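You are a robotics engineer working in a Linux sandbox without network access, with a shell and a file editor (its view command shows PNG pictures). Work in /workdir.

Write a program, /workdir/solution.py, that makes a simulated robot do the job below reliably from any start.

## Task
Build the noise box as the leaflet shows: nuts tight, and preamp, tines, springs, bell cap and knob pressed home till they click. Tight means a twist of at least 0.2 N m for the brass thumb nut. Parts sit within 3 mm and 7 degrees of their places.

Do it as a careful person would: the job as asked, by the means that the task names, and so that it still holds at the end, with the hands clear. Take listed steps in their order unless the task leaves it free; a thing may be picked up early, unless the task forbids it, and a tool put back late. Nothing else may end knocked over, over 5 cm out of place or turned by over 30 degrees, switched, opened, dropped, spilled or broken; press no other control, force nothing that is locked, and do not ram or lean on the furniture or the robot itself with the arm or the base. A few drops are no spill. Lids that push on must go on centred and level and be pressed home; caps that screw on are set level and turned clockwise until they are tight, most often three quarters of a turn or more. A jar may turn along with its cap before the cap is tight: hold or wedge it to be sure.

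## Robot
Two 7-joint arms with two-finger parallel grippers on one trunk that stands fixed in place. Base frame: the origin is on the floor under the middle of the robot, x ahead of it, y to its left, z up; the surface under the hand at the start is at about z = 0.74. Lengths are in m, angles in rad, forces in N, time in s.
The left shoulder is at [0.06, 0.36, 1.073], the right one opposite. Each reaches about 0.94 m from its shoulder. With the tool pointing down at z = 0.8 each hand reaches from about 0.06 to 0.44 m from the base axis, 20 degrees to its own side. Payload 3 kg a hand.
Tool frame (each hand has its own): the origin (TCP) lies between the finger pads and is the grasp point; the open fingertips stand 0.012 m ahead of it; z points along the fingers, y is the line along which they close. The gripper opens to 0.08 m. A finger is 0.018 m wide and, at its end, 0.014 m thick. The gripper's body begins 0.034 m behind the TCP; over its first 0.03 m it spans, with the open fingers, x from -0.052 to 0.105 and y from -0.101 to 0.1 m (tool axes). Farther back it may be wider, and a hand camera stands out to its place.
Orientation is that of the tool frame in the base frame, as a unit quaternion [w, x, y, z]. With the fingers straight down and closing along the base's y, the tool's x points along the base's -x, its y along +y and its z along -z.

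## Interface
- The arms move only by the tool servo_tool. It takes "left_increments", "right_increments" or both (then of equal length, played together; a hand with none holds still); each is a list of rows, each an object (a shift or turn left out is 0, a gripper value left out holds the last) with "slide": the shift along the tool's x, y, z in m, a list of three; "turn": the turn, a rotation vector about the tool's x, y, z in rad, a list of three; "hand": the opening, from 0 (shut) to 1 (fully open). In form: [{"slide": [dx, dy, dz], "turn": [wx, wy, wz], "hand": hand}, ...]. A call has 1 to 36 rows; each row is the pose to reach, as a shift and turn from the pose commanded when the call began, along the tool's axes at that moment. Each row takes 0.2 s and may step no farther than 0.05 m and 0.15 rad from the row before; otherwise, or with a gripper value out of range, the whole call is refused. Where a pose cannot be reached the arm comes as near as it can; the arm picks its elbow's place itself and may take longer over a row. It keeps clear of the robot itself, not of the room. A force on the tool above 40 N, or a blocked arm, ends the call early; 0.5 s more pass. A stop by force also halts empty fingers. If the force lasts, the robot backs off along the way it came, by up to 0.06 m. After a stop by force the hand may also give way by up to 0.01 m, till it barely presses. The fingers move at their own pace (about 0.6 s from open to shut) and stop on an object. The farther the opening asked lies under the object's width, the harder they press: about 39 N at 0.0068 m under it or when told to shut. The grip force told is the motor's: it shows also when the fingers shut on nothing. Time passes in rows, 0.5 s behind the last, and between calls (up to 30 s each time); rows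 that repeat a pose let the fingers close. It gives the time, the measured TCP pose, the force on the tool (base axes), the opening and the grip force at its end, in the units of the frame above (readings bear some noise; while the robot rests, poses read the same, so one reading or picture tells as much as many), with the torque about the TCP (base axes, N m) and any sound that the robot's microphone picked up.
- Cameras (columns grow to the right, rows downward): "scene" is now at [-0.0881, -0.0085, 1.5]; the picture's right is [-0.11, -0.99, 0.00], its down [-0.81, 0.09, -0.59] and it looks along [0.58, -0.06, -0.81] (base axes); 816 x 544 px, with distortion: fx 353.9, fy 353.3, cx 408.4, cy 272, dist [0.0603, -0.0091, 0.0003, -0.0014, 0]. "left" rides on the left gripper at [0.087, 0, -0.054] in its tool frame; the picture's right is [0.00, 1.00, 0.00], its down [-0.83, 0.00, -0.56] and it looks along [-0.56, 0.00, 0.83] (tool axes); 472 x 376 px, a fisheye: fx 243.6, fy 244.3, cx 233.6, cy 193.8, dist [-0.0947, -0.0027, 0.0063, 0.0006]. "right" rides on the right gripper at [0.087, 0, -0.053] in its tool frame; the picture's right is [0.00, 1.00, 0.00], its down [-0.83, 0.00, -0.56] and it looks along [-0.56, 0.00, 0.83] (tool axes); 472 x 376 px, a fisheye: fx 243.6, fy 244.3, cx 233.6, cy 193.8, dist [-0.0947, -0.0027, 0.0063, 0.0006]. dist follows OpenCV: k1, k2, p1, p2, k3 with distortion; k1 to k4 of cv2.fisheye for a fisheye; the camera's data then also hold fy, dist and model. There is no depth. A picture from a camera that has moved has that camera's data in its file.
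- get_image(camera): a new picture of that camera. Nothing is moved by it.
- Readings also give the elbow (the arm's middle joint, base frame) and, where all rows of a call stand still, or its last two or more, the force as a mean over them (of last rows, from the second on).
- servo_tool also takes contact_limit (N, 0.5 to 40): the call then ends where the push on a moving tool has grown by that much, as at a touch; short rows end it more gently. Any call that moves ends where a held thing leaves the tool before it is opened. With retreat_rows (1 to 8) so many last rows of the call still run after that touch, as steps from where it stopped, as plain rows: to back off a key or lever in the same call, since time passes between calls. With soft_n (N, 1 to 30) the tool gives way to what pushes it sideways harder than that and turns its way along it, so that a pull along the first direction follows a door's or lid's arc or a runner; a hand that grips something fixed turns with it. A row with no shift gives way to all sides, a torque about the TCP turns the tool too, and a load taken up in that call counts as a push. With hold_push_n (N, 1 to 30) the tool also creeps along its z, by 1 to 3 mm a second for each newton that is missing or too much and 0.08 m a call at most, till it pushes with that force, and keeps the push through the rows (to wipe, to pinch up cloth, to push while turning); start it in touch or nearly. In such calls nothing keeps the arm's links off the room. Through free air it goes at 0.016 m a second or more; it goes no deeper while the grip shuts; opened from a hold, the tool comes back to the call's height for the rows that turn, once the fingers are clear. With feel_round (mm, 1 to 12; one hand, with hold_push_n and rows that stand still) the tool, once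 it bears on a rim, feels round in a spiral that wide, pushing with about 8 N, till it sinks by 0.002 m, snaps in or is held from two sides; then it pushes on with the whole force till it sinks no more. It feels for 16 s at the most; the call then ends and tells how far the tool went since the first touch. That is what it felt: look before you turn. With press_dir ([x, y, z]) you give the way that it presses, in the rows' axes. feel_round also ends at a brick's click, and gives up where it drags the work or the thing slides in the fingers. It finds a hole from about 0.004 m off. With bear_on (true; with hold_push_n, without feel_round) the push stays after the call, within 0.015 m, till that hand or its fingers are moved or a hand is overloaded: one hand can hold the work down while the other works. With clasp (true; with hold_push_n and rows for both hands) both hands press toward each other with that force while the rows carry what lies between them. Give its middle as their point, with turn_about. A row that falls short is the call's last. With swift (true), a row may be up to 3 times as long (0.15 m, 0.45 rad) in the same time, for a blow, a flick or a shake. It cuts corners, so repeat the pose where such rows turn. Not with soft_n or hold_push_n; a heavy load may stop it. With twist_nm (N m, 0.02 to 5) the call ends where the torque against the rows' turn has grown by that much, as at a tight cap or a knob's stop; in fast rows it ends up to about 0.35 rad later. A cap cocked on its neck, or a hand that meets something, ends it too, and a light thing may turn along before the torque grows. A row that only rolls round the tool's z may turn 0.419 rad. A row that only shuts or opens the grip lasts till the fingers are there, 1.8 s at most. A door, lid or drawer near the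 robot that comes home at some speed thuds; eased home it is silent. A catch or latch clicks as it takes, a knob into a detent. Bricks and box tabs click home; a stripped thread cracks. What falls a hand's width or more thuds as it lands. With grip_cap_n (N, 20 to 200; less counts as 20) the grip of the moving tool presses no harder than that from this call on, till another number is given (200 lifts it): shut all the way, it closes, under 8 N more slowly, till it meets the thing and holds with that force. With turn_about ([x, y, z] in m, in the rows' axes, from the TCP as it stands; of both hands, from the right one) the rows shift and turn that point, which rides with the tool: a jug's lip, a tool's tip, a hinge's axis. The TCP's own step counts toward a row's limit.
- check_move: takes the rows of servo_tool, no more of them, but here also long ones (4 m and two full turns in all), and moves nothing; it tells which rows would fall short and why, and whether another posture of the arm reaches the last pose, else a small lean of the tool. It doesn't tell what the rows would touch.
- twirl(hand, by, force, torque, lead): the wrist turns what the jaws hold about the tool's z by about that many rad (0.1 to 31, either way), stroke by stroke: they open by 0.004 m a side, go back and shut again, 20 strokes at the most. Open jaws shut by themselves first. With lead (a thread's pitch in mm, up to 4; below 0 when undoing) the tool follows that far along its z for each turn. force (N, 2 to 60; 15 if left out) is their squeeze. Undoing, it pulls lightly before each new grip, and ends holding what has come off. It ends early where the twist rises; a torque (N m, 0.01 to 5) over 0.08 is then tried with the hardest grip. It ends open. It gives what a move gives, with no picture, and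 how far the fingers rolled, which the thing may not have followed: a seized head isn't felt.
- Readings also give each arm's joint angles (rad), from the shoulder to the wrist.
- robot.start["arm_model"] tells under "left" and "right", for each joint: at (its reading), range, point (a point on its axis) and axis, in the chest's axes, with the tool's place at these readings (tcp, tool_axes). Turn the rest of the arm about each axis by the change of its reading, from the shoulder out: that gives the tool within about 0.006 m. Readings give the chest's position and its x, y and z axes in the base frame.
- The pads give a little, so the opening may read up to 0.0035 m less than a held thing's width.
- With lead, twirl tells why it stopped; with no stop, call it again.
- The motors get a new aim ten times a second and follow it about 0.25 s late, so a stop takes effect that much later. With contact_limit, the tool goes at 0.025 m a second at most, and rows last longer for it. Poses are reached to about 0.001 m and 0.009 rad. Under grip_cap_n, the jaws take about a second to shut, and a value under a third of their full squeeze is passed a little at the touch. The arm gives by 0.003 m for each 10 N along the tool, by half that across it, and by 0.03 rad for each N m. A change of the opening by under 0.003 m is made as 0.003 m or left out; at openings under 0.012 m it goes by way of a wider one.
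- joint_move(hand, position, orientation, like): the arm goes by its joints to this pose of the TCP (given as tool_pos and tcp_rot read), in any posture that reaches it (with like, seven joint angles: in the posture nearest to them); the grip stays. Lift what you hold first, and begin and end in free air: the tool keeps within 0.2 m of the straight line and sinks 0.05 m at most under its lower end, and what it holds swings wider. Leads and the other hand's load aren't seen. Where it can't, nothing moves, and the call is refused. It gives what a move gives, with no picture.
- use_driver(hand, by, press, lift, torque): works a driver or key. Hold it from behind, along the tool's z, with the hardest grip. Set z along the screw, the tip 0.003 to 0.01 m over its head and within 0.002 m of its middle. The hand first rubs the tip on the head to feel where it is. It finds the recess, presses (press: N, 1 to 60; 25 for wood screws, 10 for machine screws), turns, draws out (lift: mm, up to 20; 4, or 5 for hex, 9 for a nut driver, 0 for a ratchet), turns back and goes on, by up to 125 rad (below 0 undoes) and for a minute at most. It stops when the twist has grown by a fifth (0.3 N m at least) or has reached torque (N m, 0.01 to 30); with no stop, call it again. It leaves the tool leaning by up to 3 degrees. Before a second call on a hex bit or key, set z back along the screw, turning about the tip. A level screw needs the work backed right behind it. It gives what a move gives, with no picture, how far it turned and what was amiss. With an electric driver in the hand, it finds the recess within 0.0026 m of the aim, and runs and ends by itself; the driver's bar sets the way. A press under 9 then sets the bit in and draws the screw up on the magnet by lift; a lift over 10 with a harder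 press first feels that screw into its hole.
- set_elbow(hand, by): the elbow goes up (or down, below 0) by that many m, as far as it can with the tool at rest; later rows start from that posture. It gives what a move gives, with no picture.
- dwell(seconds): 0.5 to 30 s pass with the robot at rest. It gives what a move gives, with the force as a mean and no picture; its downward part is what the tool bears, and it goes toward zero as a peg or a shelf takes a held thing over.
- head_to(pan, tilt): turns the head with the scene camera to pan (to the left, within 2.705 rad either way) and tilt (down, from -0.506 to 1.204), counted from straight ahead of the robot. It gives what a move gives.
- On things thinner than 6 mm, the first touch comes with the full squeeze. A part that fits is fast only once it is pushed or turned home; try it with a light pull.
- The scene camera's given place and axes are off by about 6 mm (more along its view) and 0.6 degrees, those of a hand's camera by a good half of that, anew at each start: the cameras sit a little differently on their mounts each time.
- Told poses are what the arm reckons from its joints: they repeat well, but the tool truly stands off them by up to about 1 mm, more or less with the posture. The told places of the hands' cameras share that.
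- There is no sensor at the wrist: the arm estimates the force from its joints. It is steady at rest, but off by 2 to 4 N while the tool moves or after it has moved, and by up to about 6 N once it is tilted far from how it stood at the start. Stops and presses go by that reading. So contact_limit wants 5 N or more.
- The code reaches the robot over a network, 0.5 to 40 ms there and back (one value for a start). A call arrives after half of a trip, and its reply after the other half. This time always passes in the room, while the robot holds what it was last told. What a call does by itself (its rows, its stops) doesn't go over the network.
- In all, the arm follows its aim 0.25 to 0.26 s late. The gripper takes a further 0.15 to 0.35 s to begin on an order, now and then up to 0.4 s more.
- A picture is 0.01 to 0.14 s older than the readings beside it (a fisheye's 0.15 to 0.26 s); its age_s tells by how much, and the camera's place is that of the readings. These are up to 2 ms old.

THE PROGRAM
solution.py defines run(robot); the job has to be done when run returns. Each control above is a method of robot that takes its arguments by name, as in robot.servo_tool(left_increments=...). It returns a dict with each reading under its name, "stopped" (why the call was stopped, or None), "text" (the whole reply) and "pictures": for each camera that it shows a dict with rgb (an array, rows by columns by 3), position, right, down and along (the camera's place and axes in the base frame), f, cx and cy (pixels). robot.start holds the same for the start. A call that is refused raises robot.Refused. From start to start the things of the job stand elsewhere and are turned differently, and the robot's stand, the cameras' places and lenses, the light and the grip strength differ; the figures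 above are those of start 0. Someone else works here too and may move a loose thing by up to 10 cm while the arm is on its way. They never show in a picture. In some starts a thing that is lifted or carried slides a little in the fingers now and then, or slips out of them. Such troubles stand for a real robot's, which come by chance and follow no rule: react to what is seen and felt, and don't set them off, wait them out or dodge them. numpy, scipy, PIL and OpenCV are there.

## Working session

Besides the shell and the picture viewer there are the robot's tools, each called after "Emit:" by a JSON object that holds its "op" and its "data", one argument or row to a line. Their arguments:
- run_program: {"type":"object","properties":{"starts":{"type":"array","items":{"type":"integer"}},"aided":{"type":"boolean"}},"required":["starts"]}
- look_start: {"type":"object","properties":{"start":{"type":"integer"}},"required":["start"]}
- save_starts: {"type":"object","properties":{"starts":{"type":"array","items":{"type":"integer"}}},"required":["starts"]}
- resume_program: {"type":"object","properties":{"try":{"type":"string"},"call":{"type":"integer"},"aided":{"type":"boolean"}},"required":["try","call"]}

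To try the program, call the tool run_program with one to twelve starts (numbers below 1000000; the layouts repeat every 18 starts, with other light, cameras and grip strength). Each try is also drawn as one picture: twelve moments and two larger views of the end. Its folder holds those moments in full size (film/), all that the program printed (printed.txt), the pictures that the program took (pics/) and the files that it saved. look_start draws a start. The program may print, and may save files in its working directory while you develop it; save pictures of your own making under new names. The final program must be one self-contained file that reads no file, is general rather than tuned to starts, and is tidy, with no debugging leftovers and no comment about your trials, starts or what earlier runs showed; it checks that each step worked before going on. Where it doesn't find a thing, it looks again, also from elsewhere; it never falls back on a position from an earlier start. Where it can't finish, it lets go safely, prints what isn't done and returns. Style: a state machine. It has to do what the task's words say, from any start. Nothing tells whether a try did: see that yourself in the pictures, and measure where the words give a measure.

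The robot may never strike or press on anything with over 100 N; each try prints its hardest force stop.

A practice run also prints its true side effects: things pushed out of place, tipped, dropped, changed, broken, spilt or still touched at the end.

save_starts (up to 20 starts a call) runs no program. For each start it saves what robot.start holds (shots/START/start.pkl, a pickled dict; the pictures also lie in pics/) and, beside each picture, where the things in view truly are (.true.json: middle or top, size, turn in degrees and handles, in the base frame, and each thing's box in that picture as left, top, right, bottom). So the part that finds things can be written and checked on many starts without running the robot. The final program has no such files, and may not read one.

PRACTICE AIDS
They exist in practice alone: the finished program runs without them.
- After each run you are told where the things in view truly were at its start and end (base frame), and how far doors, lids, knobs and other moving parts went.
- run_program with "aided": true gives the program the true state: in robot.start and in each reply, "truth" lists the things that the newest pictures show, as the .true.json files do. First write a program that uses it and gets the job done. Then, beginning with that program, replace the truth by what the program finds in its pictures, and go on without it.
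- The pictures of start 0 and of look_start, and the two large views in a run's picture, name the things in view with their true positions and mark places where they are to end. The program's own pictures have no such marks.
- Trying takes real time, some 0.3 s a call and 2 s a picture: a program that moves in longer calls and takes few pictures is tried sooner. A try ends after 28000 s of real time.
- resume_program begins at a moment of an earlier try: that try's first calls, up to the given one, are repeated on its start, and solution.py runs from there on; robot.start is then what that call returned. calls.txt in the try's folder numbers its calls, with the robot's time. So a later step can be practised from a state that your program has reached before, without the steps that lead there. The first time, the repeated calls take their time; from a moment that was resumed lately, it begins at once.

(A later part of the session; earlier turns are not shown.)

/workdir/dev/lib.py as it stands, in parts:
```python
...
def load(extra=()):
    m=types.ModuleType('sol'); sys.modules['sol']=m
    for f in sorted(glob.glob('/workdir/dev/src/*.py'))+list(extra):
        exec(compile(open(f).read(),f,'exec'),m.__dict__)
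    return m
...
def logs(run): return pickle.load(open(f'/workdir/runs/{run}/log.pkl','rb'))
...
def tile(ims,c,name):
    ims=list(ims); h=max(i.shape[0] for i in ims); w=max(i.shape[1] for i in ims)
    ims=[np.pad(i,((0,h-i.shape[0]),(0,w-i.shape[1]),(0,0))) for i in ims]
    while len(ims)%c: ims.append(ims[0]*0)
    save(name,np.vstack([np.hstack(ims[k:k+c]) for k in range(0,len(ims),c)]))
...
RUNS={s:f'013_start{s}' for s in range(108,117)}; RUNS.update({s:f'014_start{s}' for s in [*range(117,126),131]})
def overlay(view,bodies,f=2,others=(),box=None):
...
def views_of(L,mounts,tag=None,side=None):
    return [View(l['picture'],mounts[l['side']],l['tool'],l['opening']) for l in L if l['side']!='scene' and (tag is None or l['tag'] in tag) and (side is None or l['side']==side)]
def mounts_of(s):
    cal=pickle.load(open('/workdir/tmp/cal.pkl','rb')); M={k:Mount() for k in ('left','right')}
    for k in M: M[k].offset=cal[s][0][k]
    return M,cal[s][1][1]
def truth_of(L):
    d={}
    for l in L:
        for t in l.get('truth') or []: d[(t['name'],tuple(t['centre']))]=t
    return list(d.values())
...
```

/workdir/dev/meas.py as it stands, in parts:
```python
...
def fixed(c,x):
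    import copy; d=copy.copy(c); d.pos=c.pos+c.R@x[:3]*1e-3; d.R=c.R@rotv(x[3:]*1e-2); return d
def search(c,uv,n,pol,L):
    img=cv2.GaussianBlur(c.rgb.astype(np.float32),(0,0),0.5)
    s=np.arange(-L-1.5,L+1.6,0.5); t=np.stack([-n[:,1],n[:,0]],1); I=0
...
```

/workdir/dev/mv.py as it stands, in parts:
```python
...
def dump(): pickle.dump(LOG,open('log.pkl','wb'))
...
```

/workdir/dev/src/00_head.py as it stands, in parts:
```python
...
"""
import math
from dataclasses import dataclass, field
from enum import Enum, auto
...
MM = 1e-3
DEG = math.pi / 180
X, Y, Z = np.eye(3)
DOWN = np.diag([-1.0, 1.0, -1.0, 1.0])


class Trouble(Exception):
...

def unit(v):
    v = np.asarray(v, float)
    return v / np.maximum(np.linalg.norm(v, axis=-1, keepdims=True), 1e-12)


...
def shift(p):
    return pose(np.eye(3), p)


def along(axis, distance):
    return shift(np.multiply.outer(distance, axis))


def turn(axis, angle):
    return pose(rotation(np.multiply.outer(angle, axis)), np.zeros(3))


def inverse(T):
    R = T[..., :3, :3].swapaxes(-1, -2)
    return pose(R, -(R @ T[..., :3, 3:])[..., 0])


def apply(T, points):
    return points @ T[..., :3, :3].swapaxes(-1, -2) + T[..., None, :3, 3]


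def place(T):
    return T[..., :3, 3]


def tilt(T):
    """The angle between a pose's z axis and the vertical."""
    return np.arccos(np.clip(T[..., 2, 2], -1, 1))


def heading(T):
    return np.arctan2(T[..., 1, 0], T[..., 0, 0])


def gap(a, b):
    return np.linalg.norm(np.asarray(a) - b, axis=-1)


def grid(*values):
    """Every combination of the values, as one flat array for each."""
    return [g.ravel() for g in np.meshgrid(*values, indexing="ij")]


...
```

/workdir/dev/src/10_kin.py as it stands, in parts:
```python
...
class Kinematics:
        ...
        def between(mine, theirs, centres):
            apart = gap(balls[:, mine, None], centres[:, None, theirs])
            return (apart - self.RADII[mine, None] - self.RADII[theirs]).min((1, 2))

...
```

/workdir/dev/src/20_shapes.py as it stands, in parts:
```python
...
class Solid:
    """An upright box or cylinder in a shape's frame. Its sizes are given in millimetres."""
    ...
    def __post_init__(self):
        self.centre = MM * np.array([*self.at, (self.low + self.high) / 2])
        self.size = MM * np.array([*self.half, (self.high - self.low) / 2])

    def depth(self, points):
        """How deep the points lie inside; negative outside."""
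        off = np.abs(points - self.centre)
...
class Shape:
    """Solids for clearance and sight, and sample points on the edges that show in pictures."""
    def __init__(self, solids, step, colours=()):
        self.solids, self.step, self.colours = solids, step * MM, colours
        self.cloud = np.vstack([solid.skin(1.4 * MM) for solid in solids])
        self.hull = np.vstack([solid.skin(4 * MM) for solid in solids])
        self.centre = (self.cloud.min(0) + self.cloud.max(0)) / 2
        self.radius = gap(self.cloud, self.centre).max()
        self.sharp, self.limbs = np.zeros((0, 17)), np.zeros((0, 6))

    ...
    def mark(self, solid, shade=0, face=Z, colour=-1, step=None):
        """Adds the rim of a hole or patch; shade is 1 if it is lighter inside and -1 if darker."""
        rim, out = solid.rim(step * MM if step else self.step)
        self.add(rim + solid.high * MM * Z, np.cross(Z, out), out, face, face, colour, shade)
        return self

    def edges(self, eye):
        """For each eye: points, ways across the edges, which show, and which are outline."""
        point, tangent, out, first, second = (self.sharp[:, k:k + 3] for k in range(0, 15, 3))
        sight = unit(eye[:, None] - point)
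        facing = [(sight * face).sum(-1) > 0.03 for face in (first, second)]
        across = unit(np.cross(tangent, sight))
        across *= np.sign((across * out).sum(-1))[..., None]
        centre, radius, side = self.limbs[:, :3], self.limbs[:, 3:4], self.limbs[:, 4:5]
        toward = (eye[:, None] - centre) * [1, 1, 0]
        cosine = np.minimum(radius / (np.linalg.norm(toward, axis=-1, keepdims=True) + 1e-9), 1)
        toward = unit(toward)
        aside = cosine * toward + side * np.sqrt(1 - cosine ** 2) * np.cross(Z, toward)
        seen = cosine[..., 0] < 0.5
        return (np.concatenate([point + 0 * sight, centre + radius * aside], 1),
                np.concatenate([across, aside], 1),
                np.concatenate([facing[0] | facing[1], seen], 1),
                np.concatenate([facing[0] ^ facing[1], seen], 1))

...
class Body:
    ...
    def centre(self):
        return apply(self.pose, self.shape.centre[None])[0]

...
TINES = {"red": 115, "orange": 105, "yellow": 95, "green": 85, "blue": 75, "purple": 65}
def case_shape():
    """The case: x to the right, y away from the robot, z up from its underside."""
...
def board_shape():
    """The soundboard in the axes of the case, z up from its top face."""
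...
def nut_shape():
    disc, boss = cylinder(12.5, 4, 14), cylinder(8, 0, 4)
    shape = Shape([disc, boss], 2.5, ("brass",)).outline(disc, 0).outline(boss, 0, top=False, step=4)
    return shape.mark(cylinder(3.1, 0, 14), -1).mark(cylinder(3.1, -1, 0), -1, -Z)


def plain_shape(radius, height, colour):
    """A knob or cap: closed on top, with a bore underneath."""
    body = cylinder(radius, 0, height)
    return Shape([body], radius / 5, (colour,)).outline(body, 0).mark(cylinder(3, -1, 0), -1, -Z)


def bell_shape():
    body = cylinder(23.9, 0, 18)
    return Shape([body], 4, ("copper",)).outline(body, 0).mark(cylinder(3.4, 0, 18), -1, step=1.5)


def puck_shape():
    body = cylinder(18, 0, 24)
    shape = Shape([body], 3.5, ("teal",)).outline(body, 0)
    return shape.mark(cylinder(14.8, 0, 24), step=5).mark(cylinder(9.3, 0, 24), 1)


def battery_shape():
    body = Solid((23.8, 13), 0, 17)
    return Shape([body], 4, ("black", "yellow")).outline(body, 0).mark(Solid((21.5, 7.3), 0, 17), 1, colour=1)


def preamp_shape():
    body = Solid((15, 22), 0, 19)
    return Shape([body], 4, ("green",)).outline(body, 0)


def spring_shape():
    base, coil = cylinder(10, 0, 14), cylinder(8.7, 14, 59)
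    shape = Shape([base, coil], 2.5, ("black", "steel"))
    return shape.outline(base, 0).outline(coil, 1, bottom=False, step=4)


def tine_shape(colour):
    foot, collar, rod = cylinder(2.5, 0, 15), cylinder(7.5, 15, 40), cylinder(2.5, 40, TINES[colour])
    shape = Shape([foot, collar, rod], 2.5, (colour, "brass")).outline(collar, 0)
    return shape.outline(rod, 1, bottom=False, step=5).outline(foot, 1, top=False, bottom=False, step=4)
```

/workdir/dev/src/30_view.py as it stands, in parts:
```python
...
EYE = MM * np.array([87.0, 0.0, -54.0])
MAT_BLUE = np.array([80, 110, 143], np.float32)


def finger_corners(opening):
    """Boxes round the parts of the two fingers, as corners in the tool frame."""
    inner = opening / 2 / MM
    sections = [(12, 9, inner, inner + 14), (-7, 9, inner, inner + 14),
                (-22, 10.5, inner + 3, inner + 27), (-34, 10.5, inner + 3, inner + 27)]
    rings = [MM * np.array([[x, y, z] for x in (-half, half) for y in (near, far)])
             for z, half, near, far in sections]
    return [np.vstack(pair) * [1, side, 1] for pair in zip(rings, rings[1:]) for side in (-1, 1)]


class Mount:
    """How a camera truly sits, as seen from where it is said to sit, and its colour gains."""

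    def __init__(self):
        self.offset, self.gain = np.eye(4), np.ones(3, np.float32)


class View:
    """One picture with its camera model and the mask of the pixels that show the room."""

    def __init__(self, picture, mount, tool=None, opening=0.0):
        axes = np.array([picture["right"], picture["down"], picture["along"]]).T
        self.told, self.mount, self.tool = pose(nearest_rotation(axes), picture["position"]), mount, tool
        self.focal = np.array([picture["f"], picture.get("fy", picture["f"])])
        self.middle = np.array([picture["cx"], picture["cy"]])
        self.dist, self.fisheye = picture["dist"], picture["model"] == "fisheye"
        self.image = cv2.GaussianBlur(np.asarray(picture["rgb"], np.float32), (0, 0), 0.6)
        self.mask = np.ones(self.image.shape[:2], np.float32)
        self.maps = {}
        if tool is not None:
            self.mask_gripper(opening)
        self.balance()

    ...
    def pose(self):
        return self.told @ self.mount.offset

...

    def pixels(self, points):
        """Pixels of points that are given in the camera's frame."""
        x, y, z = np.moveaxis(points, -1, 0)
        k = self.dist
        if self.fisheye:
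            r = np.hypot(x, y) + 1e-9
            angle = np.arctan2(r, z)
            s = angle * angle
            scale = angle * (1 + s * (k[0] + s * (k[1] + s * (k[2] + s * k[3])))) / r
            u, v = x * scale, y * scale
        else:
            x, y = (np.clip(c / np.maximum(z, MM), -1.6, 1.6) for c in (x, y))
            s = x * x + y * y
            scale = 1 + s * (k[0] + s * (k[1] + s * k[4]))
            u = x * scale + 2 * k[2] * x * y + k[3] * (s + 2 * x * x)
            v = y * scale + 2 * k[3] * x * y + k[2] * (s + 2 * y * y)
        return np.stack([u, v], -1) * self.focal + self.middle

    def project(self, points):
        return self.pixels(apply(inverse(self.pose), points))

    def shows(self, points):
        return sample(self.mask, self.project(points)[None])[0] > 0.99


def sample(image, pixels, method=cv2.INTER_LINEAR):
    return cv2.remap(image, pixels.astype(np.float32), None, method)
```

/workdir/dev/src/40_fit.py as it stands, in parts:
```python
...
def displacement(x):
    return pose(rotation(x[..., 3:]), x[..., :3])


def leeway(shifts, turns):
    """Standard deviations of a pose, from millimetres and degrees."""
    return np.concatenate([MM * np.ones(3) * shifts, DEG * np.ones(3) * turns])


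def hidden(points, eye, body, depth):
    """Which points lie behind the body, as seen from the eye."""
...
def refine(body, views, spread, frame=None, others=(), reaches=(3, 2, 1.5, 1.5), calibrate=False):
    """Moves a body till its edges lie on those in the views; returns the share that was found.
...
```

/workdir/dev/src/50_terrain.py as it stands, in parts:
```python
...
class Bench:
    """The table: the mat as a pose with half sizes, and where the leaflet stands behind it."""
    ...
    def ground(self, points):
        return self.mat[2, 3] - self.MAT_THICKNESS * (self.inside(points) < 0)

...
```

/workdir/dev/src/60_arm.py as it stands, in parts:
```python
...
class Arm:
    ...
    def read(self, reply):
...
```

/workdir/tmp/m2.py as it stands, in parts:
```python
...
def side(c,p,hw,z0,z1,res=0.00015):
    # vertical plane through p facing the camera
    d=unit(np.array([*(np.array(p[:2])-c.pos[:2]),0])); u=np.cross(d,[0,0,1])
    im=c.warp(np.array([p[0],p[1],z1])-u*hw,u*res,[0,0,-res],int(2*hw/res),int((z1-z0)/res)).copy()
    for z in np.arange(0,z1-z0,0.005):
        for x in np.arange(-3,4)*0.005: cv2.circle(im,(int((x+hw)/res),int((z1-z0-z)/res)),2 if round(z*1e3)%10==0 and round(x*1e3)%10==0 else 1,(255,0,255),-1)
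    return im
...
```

```bash
cd /workdir/dev
python3 - <<'E'
s=open('src/30_view.py').read()
s=s.replace('''MAT_BLUE = np.array([80, 110, 143], np.float32)
''','''MAT_BLUE = np.array([80, 110, 143], np.float32)
ANY_HUE = (-90, 400)
PAINTS = {  # ranges of hue, saturation and value in a balanced picture
    "mat": ((203, 218), (0.3, 0.62), (50, 400)),
    "wood": ((25, 40), (0.16, 0.54), (105, 400)),
    "walnut": ((-15, 27), (0.13, 0.6), (25, 175)),
    "brass": ((34, 62), (0.38, 1.1), (35, 400)),
    "copper": ((8, 28), (0.45, 1.1), (35, 400)),
    "teal": ((171, 199), (0.27, 1.1), (35, 400)),
    "red": ((-14, 13), (0.48, 1.1), (45, 400)),
    "orange": ((15, 29), (0.53, 1.1), (60, 400)),
    "yellow": ((38, 62), (0.5, 1.1), (100, 400)),
    "green": ((85, 169), (0.3, 1.1), (35, 400)),
    "blue": ((219, 246), (0.3, 1.1), (50, 400)),
    "purple": ((252, 312), (0.24, 1.1), (45, 400)),
    "black": (ANY_HUE, (-0.1, 1.1), (-20, 72)),
    "slate": (ANY_HUE, (-0.1, 0.28), (-20, 112)),
    "steel": (ANY_HUE, (-0.1, 0.27), (55, 400)),
    "white": (ANY_HUE, (-0.1, 0.24), (165, 900)),
    "paper": (ANY_HUE, (-0.1, 0.2), (110, 900)),
}
''')
s=s.replace('''    def pixels(self, points):''','''    def likeness(self, paint):
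        """For each pixel, how well it matches a paint, from 0 to 1."""
        if paint not in self.maps:
            colour = cv2.cvtColor(self.image, cv2.COLOR_RGB2HSV)
            colour[..., 0] = (colour[..., 0] + 40) % 360 - 40
            low, high = np.array(PAINTS[paint], np.float32).T
            margin = np.minimum(colour - low, high - colour) / np.array([6, 0.12, 30], np.float32)
            self.maps[paint] = np.clip(0.5 + margin.min(-1), 0, 1)
        return self.maps[paint]

    def layers(self, paints, blur):
        """The blurred picture, and a picture of the mask and of two paints' likeness."""
        planes = np.dstack([self.mask, self.likeness(paints[0]), self.likeness(paints[-1])])
        return [cv2.GaussianBlur(layer, (0, 0), blur) for layer in (self.image, planes)]

    def pixels(self, points):''')
open('src/30_view.py','w').write(s)

s=open('src/20_shapes.py').read()
s=s.replace('''    def edges(self, eye):
        """For each eye: points, ways across the edges, which show, and which are outline."""
        point, tangent, out, first, second = (self.sharp[:, k:k + 3] for k in range(0, 15, 3))
''','''    def sketch(self):
        """A copy with only some of the painted edge samples, for quick comparisons."""
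        sketch = copy.copy(self)
        sharp, limbs = self.sharp[self.sharp[:, 15] >= 0], self.limbs[self.limbs[:, 5] >= 0]
        stride = 1 + 2 * ((len(sharp) + len(limbs)) // 150)
        sketch.sharp, sketch.limbs = sharp[::stride], limbs[::stride]
        return sketch

    def edges(self, eye):
        """For each eye: points, ways across the edges, which show, and which are outline."""
        point, tangent, out, first, second = (self.sharp[:, k:k + 3] for k in range(0, 15, 3))
''')
s=s.replace("np.concatenate([facing[0] ^ facing[1], seen], 1))","np.concatenate([(facing[0] ^ facing[1]) | (self.sharp[:, 16] != 0), seen], 1))")
s=s.replace(".outline(boss, 0, top=False, step=4)",".outline(boss, top=False, step=3)")
s=s.replace("shape.outline(rod, 1, bottom=False, step=5).outline(foot, 1, top=False, bottom=False, step=4)","shape.outline(rod, 1, bottom=False, step=5).outline(foot, top=False, bottom=False, step=4)")
s+='''

def rack_shape():
    body = Solid((115, 15), 0, 18)
    return Shape([body], 10, ("wood",)).outline(body, 0)


def leaflet_shape():
    """The sheet, y up along it from its foot and z out of its face, with its darkest drawing."""
    sheet = Solid((212, 152), -3, 0, (0, 152))
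    shape = Shape([sheet, Solid((212, 152), 0, 8, (0, 152))], 16, ("paper", "wood"))
    shape.solids = [sheet]
    return shape.outline(sheet, 0, bottom=False).mark(Solid((60, 34), -1, 0, (100, 47)), -1, colour=1, step=9)
'''
open('src/20_shapes.py','w').write(s)
s=open('src/00_head.py').read(); s=s.replace("import math\n","import copy\nimport math\n"); open('src/00_head.py','w').write(s)
E
cat > src/42_search.py <<'E'

def resemblance(shape, poses, views, width):
    """How well each pose explains the views, from contrast and colour on both sides of its edges."""
    total, count, paints = 0.0, 0.0, np.clip(shape.paints, 0, 1) + 1
    for view in views:
        relative = inverse(view.pose) @ poses
        points, across, shown, outline = shape.edges(place(inverse(relative)))
        blur = 0.4 * width * view.focal[0] / np.median(gap(apply(relative, shape.centre[None]), 0))
        image, planes = view.layers(shape.colours, blur)
        inner, outer = (view.pixels(apply(relative, points + side * width * across)) for side in (-1, 1))
        contrast = gap(sample(image, inner), sample(image, outer))
        inside, outside = sample(planes, inner), sample(planes, outer)
        paint = (inside - 0.7 * outside)[:, np.arange(len(paints)), paints]
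        weight = shown * inside[..., 0] * outside[..., 0] * np.where(outline, 1.0, 0.4)
        total += (weight * (contrast / (contrast + 35) + outline * paint)).sum(1)
        count += np.maximum(weight.sum(1), 0.6 * (shown * np.where(outline, 1.0, 0.4)).sum(1))
    return total / (count + 1e-6)


def climb(shape, poses, views, width, freedom, dice):
    """Improves the likeliest of many poses by ever smaller random steps; best first."""
    sketch, middle = shape.sketch(), shift(shape.centre)
    merit = resemblance(sketch, poses, views, width)
    for keep, scale in ((28, 1.0), (20, 0.8), (12, 0.6), (8, 0.45), (6, 0.3), (4, 0.2)):
        poses = poses[np.argsort(-merit)[:keep]]
        steps = dice.normal(size=(len(poses), 360 // keep, 6)) * freedom * scale
        steps[:, 0] = 0
        trials = poses[:, None] @ middle @ displacement(steps) @ inverse(middle)
        merit = resemblance(sketch, trials.reshape(-1, 4, 4), views, max(width * scale, 1.3 * MM))
        merit = merit.reshape(len(poses), -1)
        poses, merit = trials[np.arange(len(poses)), merit.argmax(1)], merit.max(1)
    return poses[np.argsort(-merit)]


def upright_print(body, views, lines, shade):
    """How much better the lettering on a body's top reads as it is than turned half round."""
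    sheet, top = np.zeros((96, 176), np.float32), body.shape.cloud[:, 2].max()
    for text, left, right, low, high in lines:
        ink = cv2.putText(np.zeros((90, 600), np.uint8), text, (10, 60), cv2.FONT_HERSHEY_SIMPLEX, 1.5, 255, 7)
        x, y, w, h = cv2.boundingRect(ink)
        box = sheet[round(48 - 4 * high):round(48 - 4 * low), round(88 + 4 * left):round(88 + 4 * right)]
        box[:] = cv2.resize(ink[y:y + h, x:x + w], box.shape[::-1], interpolation=cv2.INTER_AREA)
    sheet = cv2.GaussianBlur(sheet, (0, 0), 2.5)
    pattern = shade * (sheet - sheet[::-1, ::-1]).ravel()
    y, x = grid(47.5 - np.arange(96), np.arange(176) - 87.5)
    points = apply(body.pose, np.stack([x * MM / 4, y * MM / 4, top + 0 * x], 1))
    return sum(sample(view.image, view.project(points)[None])[0, :, 0] @ pattern / np.abs(pattern).sum()
               for view in views if view.shows(points[pattern != 0]).all())
E
cat > src/55_survey.py <<'E'

# ---------------------------------------------------------------------------------------- parts

@dataclass(eq=False)
class Kind:
    """A kind of thing: its shape, how to spot it, and how it tends to lie."""

    name: str
    shape: Shape
    sign: tuple
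    count: int = 1
    lean: float = 50.0
    rolls: bool = False
    twin: np.ndarray = None
    lettering: tuple = None


def mirrored(axis, height):
    return along(Z, height * MM) @ turn(axis, math.pi) @ along(Z, -height * MM)


CASE = Kind("case", case_shape(), ("walnut", 30, 120), lean=0, twin=mirrored(Z, 0))
BOARD = Kind("soundboard", board_shape(), ("wood", 0, 110), lean=12, twin=mirrored(Z, 0))
RACK = Kind("rack", rack_shape(), ("wood", 18, 28), lean=0)
BELL = Kind("bell", bell_shape(), ("copper", 16, 40), lean=35)
PREAMP = Kind("preamp", preamp_shape(), ("green", 17, 32), twin=mirrored(Z, 0),
              lettering=([("PRE", -9, 8.8, 1.6, 8.4), ("AMP", -10, 10, -8.3, -1.6)], 1))
PUCK = Kind("microphone puck", puck_shape(), ("teal", 18, 36), rolls=True)
BATTERY = Kind("battery", battery_shape(), ("black", 12, 36), twin=mirrored(Z, 0),
               lettering=([("Ionbury", -18.5, 6, -3.3, 3.2), ("9 V", 8.5, 18.6, -1.8, 3.2)], -1))
TINE = {colour: Kind(f"{colour} tine", tine_shape(colour), (colour, 31, 14), lean=3, rolls=True) for colour in TINES}
NUT = Kind("thumb nut", nut_shape(), ("brass", 11, 20), 4, 60, True, mirrored(X, 9))
SPRING = Kind("spring", spring_shape(), ("black", 9, 16), 3, 3, True)
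KNOB = Kind("knob", plain_shape(12, 17, "slate"), ("slate", 13, 22), rolls=True, twin=mirrored(X, 8.5))
CAP = Kind("bell cap", plain_shape(8, 14, "white"), ("white", 11, 14), rolls=True, twin=mirrored(X, 7))
LOOSE = [BOARD, BELL, PREAMP, PUCK, BATTERY, *TINE.values(), NUT, SPRING, KNOB, CAP]


def attitudes(kind, count, dice):
    """Random ways for a thing to lie: level, leaning, or on its side."""
    way = dice.integers(0, 4 if kind.rolls else 2, count)
    lean = np.select([way == 0, way == 1], [0, kind.lean * DEG * dice.random(count)],
                     math.pi / 2 + dice.normal(0, 10 * DEG, count))
    first, second = dice.uniform(0, math.tau, (2, count))
    return turn(Z, first) @ turn(X, lean) @ turn(Z, second)


def best_views(point, views, bodies, count=3):
    """The views that show a point from nearby and with nothing in between."""
    clear = [view for view in views if view.shows(point[None])[0]
             and not any(hidden(point[None], place(view.pose), body, 0)[0] for body in bodies)]
    return sorted(clear, key=lambda view: gap(place(view.pose), point) / unit(place(view.pose) - point)[2])[:count]


def locate(kind, seed, views, others, dice):
    """The likeliest pose of a thing whose sign shows at the seed, and how convincing it is."""
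    shape, count = kind.shape, 1400
    width = 2.2 * MM + 0.035 * shape.radius
    spots = seed + dice.normal(size=(count, 3)) * (width if kind is not RACK else 0.01) * [1.2, 1.2, 0.6]
    poses = shift(spots) @ attitudes(kind, count, dice) @ along(Z, -kind.sign[1] * MM * (0.7 if kind.rolls else 1))
    spin = width / shape.radius / DEG
    freedom = leeway(0.6 * width / MM, [spin if kind.lean else 0.0, spin if kind.lean else 0.0, spin])
    poses = climb(shape, poses, views, width, freedom, dice)[:2]
    if kind.twin is not None:
        poses = np.concatenate([poses, poses @ kind.twin])
    trials = [Body(shape, trial) for trial in poses]
    merits = [judge(kind, trial, views, others) for trial in trials]
    return trials[np.argmax(merits)], max(merits)


def judge(kind, body, views, others):
    share = refine(body, views, leeway(3, [6 if kind.lean else 0.2, 6 if kind.lean else 0.2, 6]), others=others)
    return share + resemblance(kind.shape.sketch(), body.pose[None], views, 1.5 * MM)[0]


def top_view(views, paint, points, known):
    """A paint's likeness at a grid of points, averaged over the views, leaving out known bodies."""
    total, weights = 0.0, 1e-6
    flat = points.reshape(-1, 3)
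    for view in views:
        likeness = view.likeness(paint).copy()
        for body in known:
            for solid in body.shape.solids:
                corners = view.project(apply(body.pose, solid.wrap))
                cv2.fillConvexPoly(likeness, cv2.convexHull(corners.round().astype(np.int32)), 0)
        pixels = view.project(flat).reshape(*points.shape[:2], 2)
        distance = gap(points, place(view.pose))
        weight = sample(view.mask, pixels) * ((view.pose[2, 3] - points[..., 2]) / distance) ** 6 / distance ** 2
        total, weights = total + weight * sample(likeness, pixels), weights + weight
    return total / weights


def spot(kind, views, region, known, count):
    """Where a kind's sign shows most strongly in a region, which is a grid of points."""
    paint, height, size = kind.sign
    points = region + height * MM * Z
    cells = size * MM / gap(region[0, 0], region[0, 1])
    strength = cv2.GaussianBlur(top_view(views, paint, points, known), (0, 0), 0.35 * cells, borderType=cv2.BORDER_CONSTANT)
    seeds = []
    while len(seeds) < count and strength.max() > 0.12:
        peak = np.unravel_index(strength.argmax(), strength.shape)
        seeds.append(points[peak])
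        strength[gap(points, points[peak]) < 1.2 * size * MM] = 0
    return seeds
E
python3 - <<'E'
s=open('src/20_shapes.py').read()
s=s.replace('''        self.size = MM * np.array([*self.half, (self.high - self.low) / 2])
''','''        self.size = MM * np.array([*self.half, (self.high - self.low) / 2])
        rim, out = self.rim(2 * MM + self.size[:2].min() / 4)
        self.wrap = np.vstack([rim + 1.5 * MM * out + z * MM * Z for z in (self.low, self.high)])
''')
open('src/20_shapes.py','w').write(s)
E
cat > t_surv.py <<'E'
from lib import *
import time
SS=[int(a) for a in sys.argv[1:]] or RUNS
for s in SS:
    L=logs(RUNS[s]); M,C=mounts_of(s); V=views_of(L,M,('survey','calib')); dice=np.random.default_rng(0); T=truth_of(L); t0=time.time()
    yy,xx=np.mgrid[0.23:-0.235:-0.0025,-0.52:0.52:0.0025]; region=apply(C,np.dstack([xx,yy,0*xx-0.002]))
    known=[Body(CASE.shape,C)]; line=[]; found=[]
    for kind in LOOSE:
        res=[]
        for seed in spot(kind,V,region,known,kind.count+2):
            W=best_views(seed,V,known)
            if W: res.append(locate(kind,seed,W,known,dice))
        res.sort(key=lambda r:-r[1]); got=[]
        for b,m in res:
            if len(got)<kind.count and all(gap(b.centre,g.centre)>0.015 for g,_ in got): got.append((b,m))
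        rest=[m for b,m in res if all(gap(b.centre,g.centre)>0.015 for g,_ in got)]
        txt=''
        for b,m in got:
            tt=[t for t in T if kind.name.split()[-1] in t['name'] and (kind.name.split()[-1]!='tine' or kind.name==t['name']) and kind is not CAP]
            txt+=' %.2f'%m
            if tt:
                t=min(tt,key=lambda t:gap(t['centre'],b.centre)); e=gap(t['centre'],b.centre)*1e3; a=tilt(b.pose)/DEG-t['tilt']
                if e>3.5 or abs(a)>6: txt+='(!%.0fmm %.0f/%.0f)'%(e,tilt(b.pose)/DEG,t['tilt'])
            elif tilt(b.pose)>8*DEG: txt+='(t%.0f)'%(tilt(b.pose)/DEG)
            known.append(b); found.append((kind.name,b.pose))
        line.append(kind.name.split()[-1][:4]+txt+(' /%.2f'%max(rest) if rest else ''))
    print(s,'%.0fs'%(time.time()-t0),'|'.join(line),flush=True); pickle.dump(found,open(f'../tmp/found{s}.pkl','wb'))
E
python3 t_surv.py 108 109 112
```

```text
108 42s soun 1.06(!35mm 3/3) /0.98|bell 1.88 /1.00|prea 1.91 /1.04|puck 1.86(!4mm 3/0) /0.48|batt 1.10(!508mm 52/0) /0.55|tine 1.83|tine 2.07 /0.84|tine 1.58 /1.21|tine 1.89|tine 1.53|tine 1.85|nut 2.09 1.84(!4mm 39/0) 1.57(!3mm 35/0) 0.70(!465mm 58/0) /0.64|spri 1.06(!232mm 91/92) 0.88(!275mm 73/0) 0.72(!589mm 97/92) /0.42|knob 0.46(t167) /0.38|cap 1.21(t48) /0.79
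109 38s soun 1.23(!38mm 0/0) /0.85|bell 1.92 /1.01|prea 1.99 /0.90|puck 1.87|batt 1.06(!703mm 59/0) /0.92|tine 1.73|tine 2.07|tine 1.67 /1.35|tine 1.85|tine 1.52|tine 1.82|nut 1.98 1.98(!4mm 25/0) 1.72(!117mm 96/52) 1.55(!4mm 149/0) /0.76|spri 1.44 1.05(!57mm 6/92) 0.85(!15mm 120/92)|knob 0.77(t78) /0.60|cap 1.29(t37) /1.27
112 43s soun 1.40(!12mm 0/0) /1.09|bell 1.85 /1.02|prea 1.98 /1.05|puck 1.67|batt 1.27(!585mm 64/0) /0.78|tine 1.82|tine 2.07 /1.06|tine 1.66(!706mm 108/0) /1.60|tine 1.87|tine 1.45|tine 1.77|nut 2.20 2.05(!1mm 7/0) 1.84(!7mm 39/0) 1.79 /1.12|spri 1.63 1.61 1.09(!64mm 9/0) /0.88|knob 0.55(t85) /0.40|cap 1.16(t42) /0.76
```

```bash
cd /workdir/dev && python3 - <<'E'
s=open('src/30_view.py').read()
a=s.index('    def likeness(self, paint):'); b=s.index('    def pixels(self, points):')
s=s[:a]+'''    def layers(self, pixels, paints, blur):
        """At the pixels: the blurred picture, and likewise the mask and two paints' likeness."""
        size = np.array(self.mask.shape[::-1])
        flat = pixels.reshape(-1, 2)[::7]
        low = np.clip(flat.min(0) - 3 * blur - 4, 0, size - 8).astype(int)
        high = np.clip(flat.max(0) + 3 * blur + 5, low + 8, size).astype(int)
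        window = np.s_[low[1]:high[1], low[0]:high[0]]
        image = self.image[window]
        planes = cv2.merge([self.mask[window], likeness(image, paints[0]), likeness(image, paints[-1])])
        return [sample(cv2.GaussianBlur(layer, (0, 0), blur), pixels - low) for layer in (image, planes)]

'''+s[b:]
s=s.replace("        self.maps = {}\n","")
s=s.replace('''def sample(image''','''def likeness(image, paint):
    """For each pixel, how well it matches a paint, from 0 to 1."""
    hue, saturation, value = cv2.split(cv2.cvtColor(image, cv2.COLOR_RGB2HSV))
    hue[hue > 320] -= 360
    match = 0.5
    for plane, (low, high), softness in zip((hue, saturation, value), PAINTS[paint], (6, 0.12, 30)):
        match = np.minimum(match, np.minimum(plane - low, high - plane) / softness)
    return np.maximum(match + 0.5, 0)


def sample(image''')
s=s.replace('''    "slate": (ANY_HUE, (-0.1, 0.28), (-20, 112)),
''','')
open('src/30_view.py','w').write(s)

s=open('src/20_shapes.py').read()
s=s.replace('''        rim, out = self.rim(2 * MM + self.size[:2].min() / 4)
        self.wrap = np.vstack([rim + 1.5 * MM * out + z * MM * Z for z in (self.low, self.high)])
''','')
s=s.replace('''        self.sharp, self.limbs = np.zeros''','''        self.tips = self.hull[np.unique((self.hull @ COMPASS.T).argmax(0))]
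        self.sharp, self.limbs = np.zeros''')
s=s.replace('''@dataclass
class Solid:''','''COMPASS = np.array([[math.cos(angle), math.sin(angle), rise]
                    for angle in np.arange(0.1, math.tau, math.tau / 16) for rise in (-3, -0.2, 0.2, 3)])


@dataclass
class Solid:''')
open('src/20_shapes.py','w').write(s)

s=open('src/42_search.py').read()
b=s.index('def upright_print')
s='''
def resemblance(shape, poses, views, width):
    """How well each pose explains the views, from contrast and colour on both sides of its edges."""
    total, count, paints = 0.0, 1e-6, shape.paints + 1
    for view in views:
        relative = (inverse(view.pose) @ poses).astype(np.float32)
        points, across, shown, outline = shape.edges(place(inverse(relative)).astype(np.float32))
        blur = 0.4 * width * view.focal[0] / np.median(gap(apply(relative, shape.centre[None]), 0))
        sides = np.concatenate([points - width * across, points + width * across], 1)
        image, planes = view.layers(view.pixels(apply(relative, sides)), shape.colours, blur)
        (inner, outer), (inside, outside) = np.split(image, 2, 1), np.split(planes, 2, 1)
        contrast = gap(inner, outer)
        paint = (inside - 0.7 * outside)[:, np.arange(len(paints)), paints]
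        weight = shown * np.where(outline, 1.0, 0.4)
        seen = weight * inside[..., 0] * outside[..., 0]
        total += (seen * (contrast / (contrast + 35) + outline * paint)).sum(1)
        count += np.maximum(seen.sum(1), 0.6 * weight.sum(1))
    return total / count


def climb(shape, poses, views, width, freedom, oddness):
    """Improves the likeliest of many poses by ever smaller random steps; best first."""
    sketch, middle = shape.sketch(), shift(shape.centre)
    merit = resemblance(sketch, poses, views, width) - oddness(poses)
    for keep, scale in ((24, 1.0), (16, 0.75), (10, 0.55), (6, 0.4), (4, 0.25)):
        poses = poses[np.argsort(-merit)[:keep]]
        steps = DICE.normal(size=(len(poses), 240 // keep, 6)) * freedom * scale
        steps *= DICE.random(steps.shape) < 0.6
        steps[:, 0] = 0
        trials = (poses[:, None] @ middle @ displacement(steps) @ inverse(middle)).reshape(-1, 4, 4)
        merit = resemblance(sketch, trials, views, max(width * scale, 1.3 * MM)) - oddness(trials)
        best = merit.reshape(len(poses), -1).argmax(1) + np.arange(len(poses)) * steps.shape[1]
        poses, merit = trials[best], merit[best]
    return poses[np.argsort(-merit)]


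'''+s[b:]
open('src/42_search.py','w').write(s)
s=open('src/00_head.py').read(); s=s.replace("DOWN = np.diag([-1.0, 1.0, -1.0, 1.0])\n","DOWN = np.diag([-1.0, 1.0, -1.0, 1.0])\nDICE = np.random.default_rng(0)\n")
s=s.replace('''    return v / np.maximum(np.linalg.norm(v, axis=-1, keepdims=True), 1e-12)''','''    return v / np.maximum(gap(v, 0), 1e-12)[..., None]''').replace("    v = np.asarray(v, float)\n    return v / np.max","    return v / np.max")
s=s.replace('''    return np.linalg.norm(np.asarray(a) - b, axis=-1)''','''    apart = np.asarray(a) - b
    return np.sqrt(dot(apart, apart))''')
s=s.replace('''def unit(v):''','''def dot(a, b):
    return np.einsum("...k,...k->...", a, b)


def unit(v):''')
open('src/00_head.py','w').write(s)
s=open('src/20_shapes.py').read()
s=s.replace("(sight * face).sum(-1) > 0.03","dot(sight, face) > 0.03").replace("np.sign((across * out).sum(-1))","np.sign(dot(across, out))").replace("(np.linalg.norm(toward, axis=-1, keepdims=True) + 1e-9)","(gap(toward, 0)[..., None] + 1e-9)")
open('src/20_shapes.py','w').write(s)
E
cat > src/55_survey.py <<'E'

# ---------------------------------------------------------------------------------------- parts

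@dataclass(eq=False)
class Kind:
    """A kind of thing: its shape, how to spot it, and how it tends to lie.

    Its sign is a patch of the paints that is size wide and lies that high on its axis. It leans by
    up to lean degrees and stands up to raised over the ground. Its twin is a pose that looks alike.
    """

    name: str
    shape: Shape
    paints: tuple
    height: float
    size: float
    count: int = 1
    lean: float = 50.0
    raised: float = 0.0
    rolls: bool = False
    twin: np.ndarray = None
    lettering: tuple = None


def mirrored(axis, height=0.0):
    return along(Z, height * MM) @ turn(axis, math.pi) @ along(Z, -height * MM)


CASE = Kind("case", case_shape(), ("walnut",), 25, 150, lean=0, twin=mirrored(Z))
BOARD = Kind("soundboard", board_shape(), ("wood", "walnut"), 0, 130, lean=12, raised=9, twin=mirrored(Z))
RACK = Kind("rack", rack_shape(), ("wood",), 16, 60, lean=0)
BELL = Kind("bell", bell_shape(), ("copper",), 12, 44, lean=35)
PREAMP = Kind("preamp", preamp_shape(), ("green",), 12, 36, twin=mirrored(Z),
              lettering=([("PRE", -9, 8.8, 1.6, 8.4), ("AMP", -10, 10, -8.3, -1.6)], 1))
PUCK = Kind("microphone puck", puck_shape(), ("teal",), 14, 44, rolls=True)
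BATTERY = Kind("battery", battery_shape(), ("black", "yellow"), 12, 44, twin=mirrored(Z),
               lettering=([("Ionbury", -18.5, 6, -3.3, 3.2), ("9 V", 8.5, 18.6, -1.8, 3.2)], -1))
TINE = {colour: Kind(f"{colour} tine", tine_shape(colour), (colour,), 28, 16, lean=3, raised=4, rolls=True)
        for colour in TINES}
NUT = Kind("thumb nut", nut_shape(), ("brass",), 9, 24, count=4, lean=65, rolls=True, twin=mirrored(X, 9))
SPRING = Kind("spring", spring_shape(), ("black",), 7, 19, count=3, lean=3, rolls=True)
KNOB = Kind("knob", plain_shape(12, 17, "black"), ("black",), 10, 24, rolls=True, twin=mirrored(X, 8.5))
CAP = Kind("bell cap", plain_shape(8, 14, "white"), ("white",), 8, 16, rolls=True, twin=mirrored(X, 7))
LOOSE = [BOARD, BELL, PREAMP, PUCK, BATTERY, *TINE.values(), NUT, SPRING, KNOB, CAP]


class Chart:
    """Views laid flat on the table round a frame, to spot things by their colours."""

    CELL = 2.5 * MM

    def __init__(self, views, frame, x, y):
        across, away = np.meshgrid(np.arange(*x, self.CELL), np.arange(*y, self.CELL))
        self.points = apply(frame, np.dstack([across, away, 0 * away]))
        self.views, self.sheets, self.corner = views, {}, frame @ shift([x[0], y[0], 0])

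    def lay(self, height):
        """Each view's eye, picture and weight on the plane at that height."""
        if height not in self.sheets:
            points, self.sheets[height] = self.points + height * Z, []
            for view in self.views:
                pixels, eye = view.project(points), place(view.pose)
                weight = sample(view.mask, pixels) * (eye[2] - points[..., 2]) ** 5 / gap(points, eye) ** 7
                if weight.any():
                    self.sheets[height].append((eye, sample(view.image, pixels), weight.astype(np.float32)))
        return self.sheets[height]

    def likeness(self, paint, height, known=()):
        """A paint's likeness, averaged over the views, leaving out the known bodies."""
        total, weights, to_plane = 0.0, 1e-3, inverse(along(Z, height) @ self.corner)
        for eye, image, weight in self.lay(height):
            match, eye = likeness(image, paint), apply(to_plane, eye[None])
            for body in known:
                tips = apply(to_plane @ body.frame, grown(body.shape.tips - body.shape.centre, 2.5 * MM))
                shadow = eye + (tips - eye) * eye[:, 2:] / np.maximum(eye[:, 2:] - tips[:, 2:], 0.02)
                cv2.fillConvexPoly(match, cv2.convexHull((shadow[:, :2] / self.CELL).round().astype(np.int32)), 0)
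            total, weights = total + weight * match, weights + weight
        return total / weights

    def spot(self, kind, known, count):
        """Where a kind's sign shows most strongly."""
        height, strength = (30 if kind.height > 20 else 10) * MM, 1.0
        for paint in kind.paints:
            match = self.likeness(paint, height, known)
            narrow, wide = (cv2.GaussianBlur(match, (0, 0), part * kind.size * MM / self.CELL) for part in (0.28, 0.8))
            strength = strength * np.maximum(narrow - wide, 0) ** (1 / len(kind.paints))
        seeds = []
        while len(seeds) < count and strength.max() > 0.04:
            peak = self.points[np.unravel_index(strength.argmax(), strength.shape)]
            seeds.append(peak + height * Z)
            strength[gap(self.points, peak) < kind.size * MM] = 0
        return seeds


def grown(points, margin):
    return points + margin * unit(points)


def best_views(point, views, bodies, count=3):
    """The views that show a point from nearby and with nothing in between."""
    clear = [view for view in views if view.shows(point[None])[0]
             and not any(hidden(point[None], place(view.pose), body, 0)[0] for body in bodies)]
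    return sorted(clear, key=lambda view: gap(place(view.pose), point))[:count]


class Finder:
    """Finds how a thing of some kind lies on the bench."""

    def __init__(self, kind, bench, views, others):
        self.kind, self.shape, self.bench, self.views, self.others = kind, kind.shape, bench, views, others

    def clearance(self, poses):
        tips = apply(poses, self.shape.tips)
        return (tips[..., 2] - self.bench.ground(tips)).min(-1)

    def slant(self, poses):
        """How far each pose is from standing or lying level, where the ground is flat."""
        angle = np.abs((tilt(poses) + math.pi / 4) % (math.pi / 2) - math.pi / 4)
        flat = np.abs(self.bench.inside(apply(poses, self.shape.centre[None]))[..., 0]) > self.shape.radius
        return np.where(flat & (self.kind is not BOARD), angle, 0.0)

    def oddness(self, poses):
        raised = self.kind.raised * MM / 2
        afloat = np.abs(self.clearance(poses) - raised) - raised - MM
        return (0.4 * np.clip(afloat / (8 * MM), 0, 1) + 0.3 * np.minimum(self.slant(poses) / (15 * DEG), 1)
                + 0.1 * (tilt(poses) > 125 * DEG))

    def guesses(self, seed, scatter, count=900):
        """Random poses on the ground with the sign near the seed: level, leaning or on the side."""
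        way = DICE.integers(0, 4 if self.kind.rolls else 2, count)
        lean = np.select([way == 0, way == 1], [0, self.kind.lean * DEG * DICE.random(count)],
                         math.pi / 2 + DICE.normal(0, 8 * DEG, count))
        first, second = DICE.uniform(0, math.tau, (2, count))
        poses = shift(seed + DICE.normal(0, scatter, (count, 3))) @ turn(Z, first) @ turn(X, lean) @ turn(Z, second)
        poses = poses @ along(Z, -self.kind.height * MM)
        return along(Z, DICE.random(count) * self.kind.raised * MM - self.clearance(poses)) @ poses

    def locate(self, seed):
        """The likeliest body with its sign near the seed, and how convincing it is."""
        width = 2.0 * MM + 0.05 * self.shape.radius
        spin = width / self.shape.radius / DEG
        sway = min(spin, self.kind.lean + 90 * self.kind.rolls)
        freedom = leeway([width / MM, width / MM, min(width / MM, 2.5)], [sway, sway, spin]) * 0.8
        poses = climb(self.shape, self.guesses(seed, 1.2 * width), self.views, width, freedom, self.oddness)[:2]
        if self.kind.twin is not None:
            poses = np.concatenate([poses, poses @ self.kind.twin])
        bodies = [Body(self.shape, guess) for guess in poses]
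        merits = [self.judge(body) for body in bodies]
        return bodies[np.argmax(merits)], max(merits)

    def judge(self, body):
        """Fits a body closely and tells how convincing it is."""
        sway = min(5.0, self.kind.lean + 0.2 + 90 * self.kind.rolls)
        share = refine(body, self.views, leeway(3, [sway, sway, 5]), others=self.others)
        poses = body.pose[None]
        return share + (resemblance(self.shape.sketch(), poses, self.views, 1.5 * MM) - self.oddness(poses))[0]
E
cat > t_surv.py <<'E'
from lib import *
import time
SS=[int(a) for a in sys.argv[1:]] or RUNS
for s in SS:
    L=logs(RUNS[s]); M,C=mounts_of(s); V=views_of(L,M,('survey','calib')); T=truth_of(L); t0=time.time()
    C0=shift(place(C))@turn(Z,heading(C)); bench=Bench(C0@turn(Z,-0.6*DEG)@shift([0,-0.048,0]),np.array([0.4,0.16]),1.0)
    chart=Chart(V,C0,(-.52,.52),(-.245,.23))
    known=[Body(CASE.shape,C)]; line=[]; found=[]
    for kind in LOOSE:
        res=[]
        for seed in chart.spot(kind,known,kind.count+3):
            W=best_views(seed,V,known)
            if W: res.append(Finder(kind,bench,W,known).locate(seed))
            if sum(m>1.75 for b,m in res)>=kind.count: break
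        res.sort(key=lambda r:-r[1]); got=[]
        for b,m in res:
            if len(got)<kind.count and all(gap(b.centre,g.centre)>0.015 for g,_ in got): got.append((b,m))
        rest=[m for b,m in res if all(gap(b.centre,g.centre)>0.015 for g,_ in got)]
        txt=''
        for b,m in got:
            tt=[t for t in T if kind.name.split()[-1] in t['name'] and (kind.name.split()[-1]!='tine' or kind.name==t['name']) and kind is not CAP]
            txt+=' %.2f'%m
            if tt:
                t=min(tt,key=lambda t:gap(t['centre'],b.centre)); e=gap(t['centre'],b.centre)*1e3; a=tilt(b.pose)/DEG-t['tilt']
                if e>4 or abs(a)>6: txt+='(!%.0fmm %.0f/%.0f)'%(e,tilt(b.pose)/DEG,t['tilt'])
            elif tilt(b.pose)>8*DEG: txt+='(t%.0f)'%(tilt(b.pose)/DEG)
            known.append(b); found.append((kind.name,b.pose))
        line.append(kind.name.split()[-1][:4].replace('tine','t')+txt+(' /%.2f'%max(rest) if rest else ''))
    print(s,'%.0fs'%(time.time()-t0),'|'.join(line),flush=True); pickle.dump(found,open(f'../tmp/found{s}.pkl','wb'))
E
python3 t_surv.py 108 109 112 119
```

```text
108 23s soun 1.95|bell 1.87|prea 1.95|puck 1.58 /0.39|batt 1.49 /0.80|t 1.83|t 2.10(!5mm 1/0)|t 1.58 /0.95|t 1.90|t 1.55 /1.32|t 1.83|nut 1.89 1.87 1.64(!4mm 14/0) 1.54 /0.74|spri 1.70 1.00(!543mm 91/92) 0.95(!237mm 86/92) /0.80|knob 0.88(t87) /0.84|cap 1.58(t24) /1.04
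109 19s soun 2.11|bell 1.74 /0.59|prea 1.96|puck 1.79|batt 1.73 /0.91|t 1.71|t 1.94(!8mm 2/0)|t 1.66 /1.13|t 1.83(!6mm 1/0)|t 1.49|t 1.78|nut 2.01 1.67(!4mm 40/19) 1.37(!5mm 51/52) 1.37(!6mm 141/0) /0.63|spri 1.39 1.24(!188mm 9/0) 0.94(!554mm 75/0) /0.86|knob 0.76(t86) /0.68|cap 1.81
112 26s soun 2.12|bell 1.74 /0.69|prea 1.85|puck 1.56|batt 1.73 /0.88|t 1.83|t 2.08|t 1.60 /1.03|t 1.87|t 1.44 /1.40|t 1.74 /0.76|nut 2.08 1.97 1.78 1.62 /0.75|spri 1.59 1.09(!564mm 90/0) 1.07(!67mm 0/0) /0.91|knob 0.65(t90) /0.43|cap 1.60(t23) /1.39
119 16s soun 1.27(!15mm 1/0) /0.87|bell 1.85|prea 1.90|puck 1.62|batt 1.92|t 1.91|t 2.00|t 1.77|t 1.71|t 1.69|t 1.84|nut 1.97 1.88 1.74 1.65 /0.56|spri 1.75 1.31(!46mm 8/0) 0.92(!202mm 91/93) /0.85|knob 1.16(t97) /1.09|cap 1.35(t90) /1.35
```

```bash
cd /workdir/dev && cat > t_show.py <<'E'
from lib import *
ims=[]; K={k.name:k for k in LOOSE}; names=sys.argv[1].split(',')
for s in [int(a) for a in sys.argv[2:]]:
    L=logs(RUNS[s]); M,C=mounts_of(s); V=views_of(L,M,('survey','calib')); F=pickle.load(open(f'../tmp/found{s}.pkl','rb'))
    for n,T in F:
        if any(x in n for x in names):
            b=Body(K[n].shape,T); W=best_views(b.centre,V,[Body(CASE.shape,C)])
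            f=3 if b.shape.radius<.05 else 0.8
            ims.append(np.vstack([overlay(v,[b],f,box=(b.centre,80)) for v in (W+W)[:2]]))
tile(ims,10,'a.png')
E
python3 t_show.py nut,spring,knob,cap 108 109 112 ; python3 -m cProfile -s tottime t_surv.py 108 | head -25 | cut -c1-150
```

```text
108 24s soun 1.95|bell 1.87|prea 1.95|puck 1.58 /0.39|batt 1.49 /0.80|t 1.83|t 2.10(!5mm 1/0)|t 1.58 /0.95|t 1.90|t 1.55 /1.32|t 1.83|nut 1.89 1.87 1.
         2669828 function calls (2655138 primitive calls) in 25.729 seconds

   Ordered by: internal time

   ncalls  tottime  percall  cumtime  percall filename:lineno(function)
     5690    3.185    0.001    3.788    0.001 30_view.py:93(pixels)
    64656    2.444    0.000    2.444    0.000 {method 'reduce' of 'numpy.ufunc' objects}
    48900    1.769    0.000    1.806    0.000 00_head.py:75(apply)
    50481    1.677    0.000    2.963    0.000 20_shapes.py:22(depth)
      388    1.660    0.004   14.425    0.037 42_search.py:2(resemblance)
     1866    1.584    0.001    4.143    0.002 20_shapes.py:110(edges)
     8224    1.491    0.000    1.491    0.000 {remap}
    45150    1.273    0.000    1.273    0.000 {built-in method numpy._core._multiarray_umath.c_einsum}
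     1118    0.903    0.001    3.483    0.003 30_view.py:82(layers)
    12049    0.621    0.000    5.103    0.000 40_fit.py:13(hidden)
    39552    0.621    0.000    1.687    0.000 00_head.py:92(gap)
     3984    0.619    0.000    0.999    0.000 numeric.py:1556(cross)
    21367    0.467    0.000    1.293    0.000 00_head.py:33(unit)
     5973    0.418    0.000    0.428    0.000 shape_base.py:380(stack)
    26796    0.389    0.000    0.389    0.000 {method 'astype' of 'numpy.ndarray' objects}
     2508    0.362    0.000    0.796    0.000 30_view.py:118(likeness)
      130    0.336    0.003    7.172    0.055 40_fit.py:52(refine)
     2286    0.268    0.000    0.268    0.000 {GaussianBlur}
     2508    0.260    0.000    0.260    0.000 {cvtColor}
```

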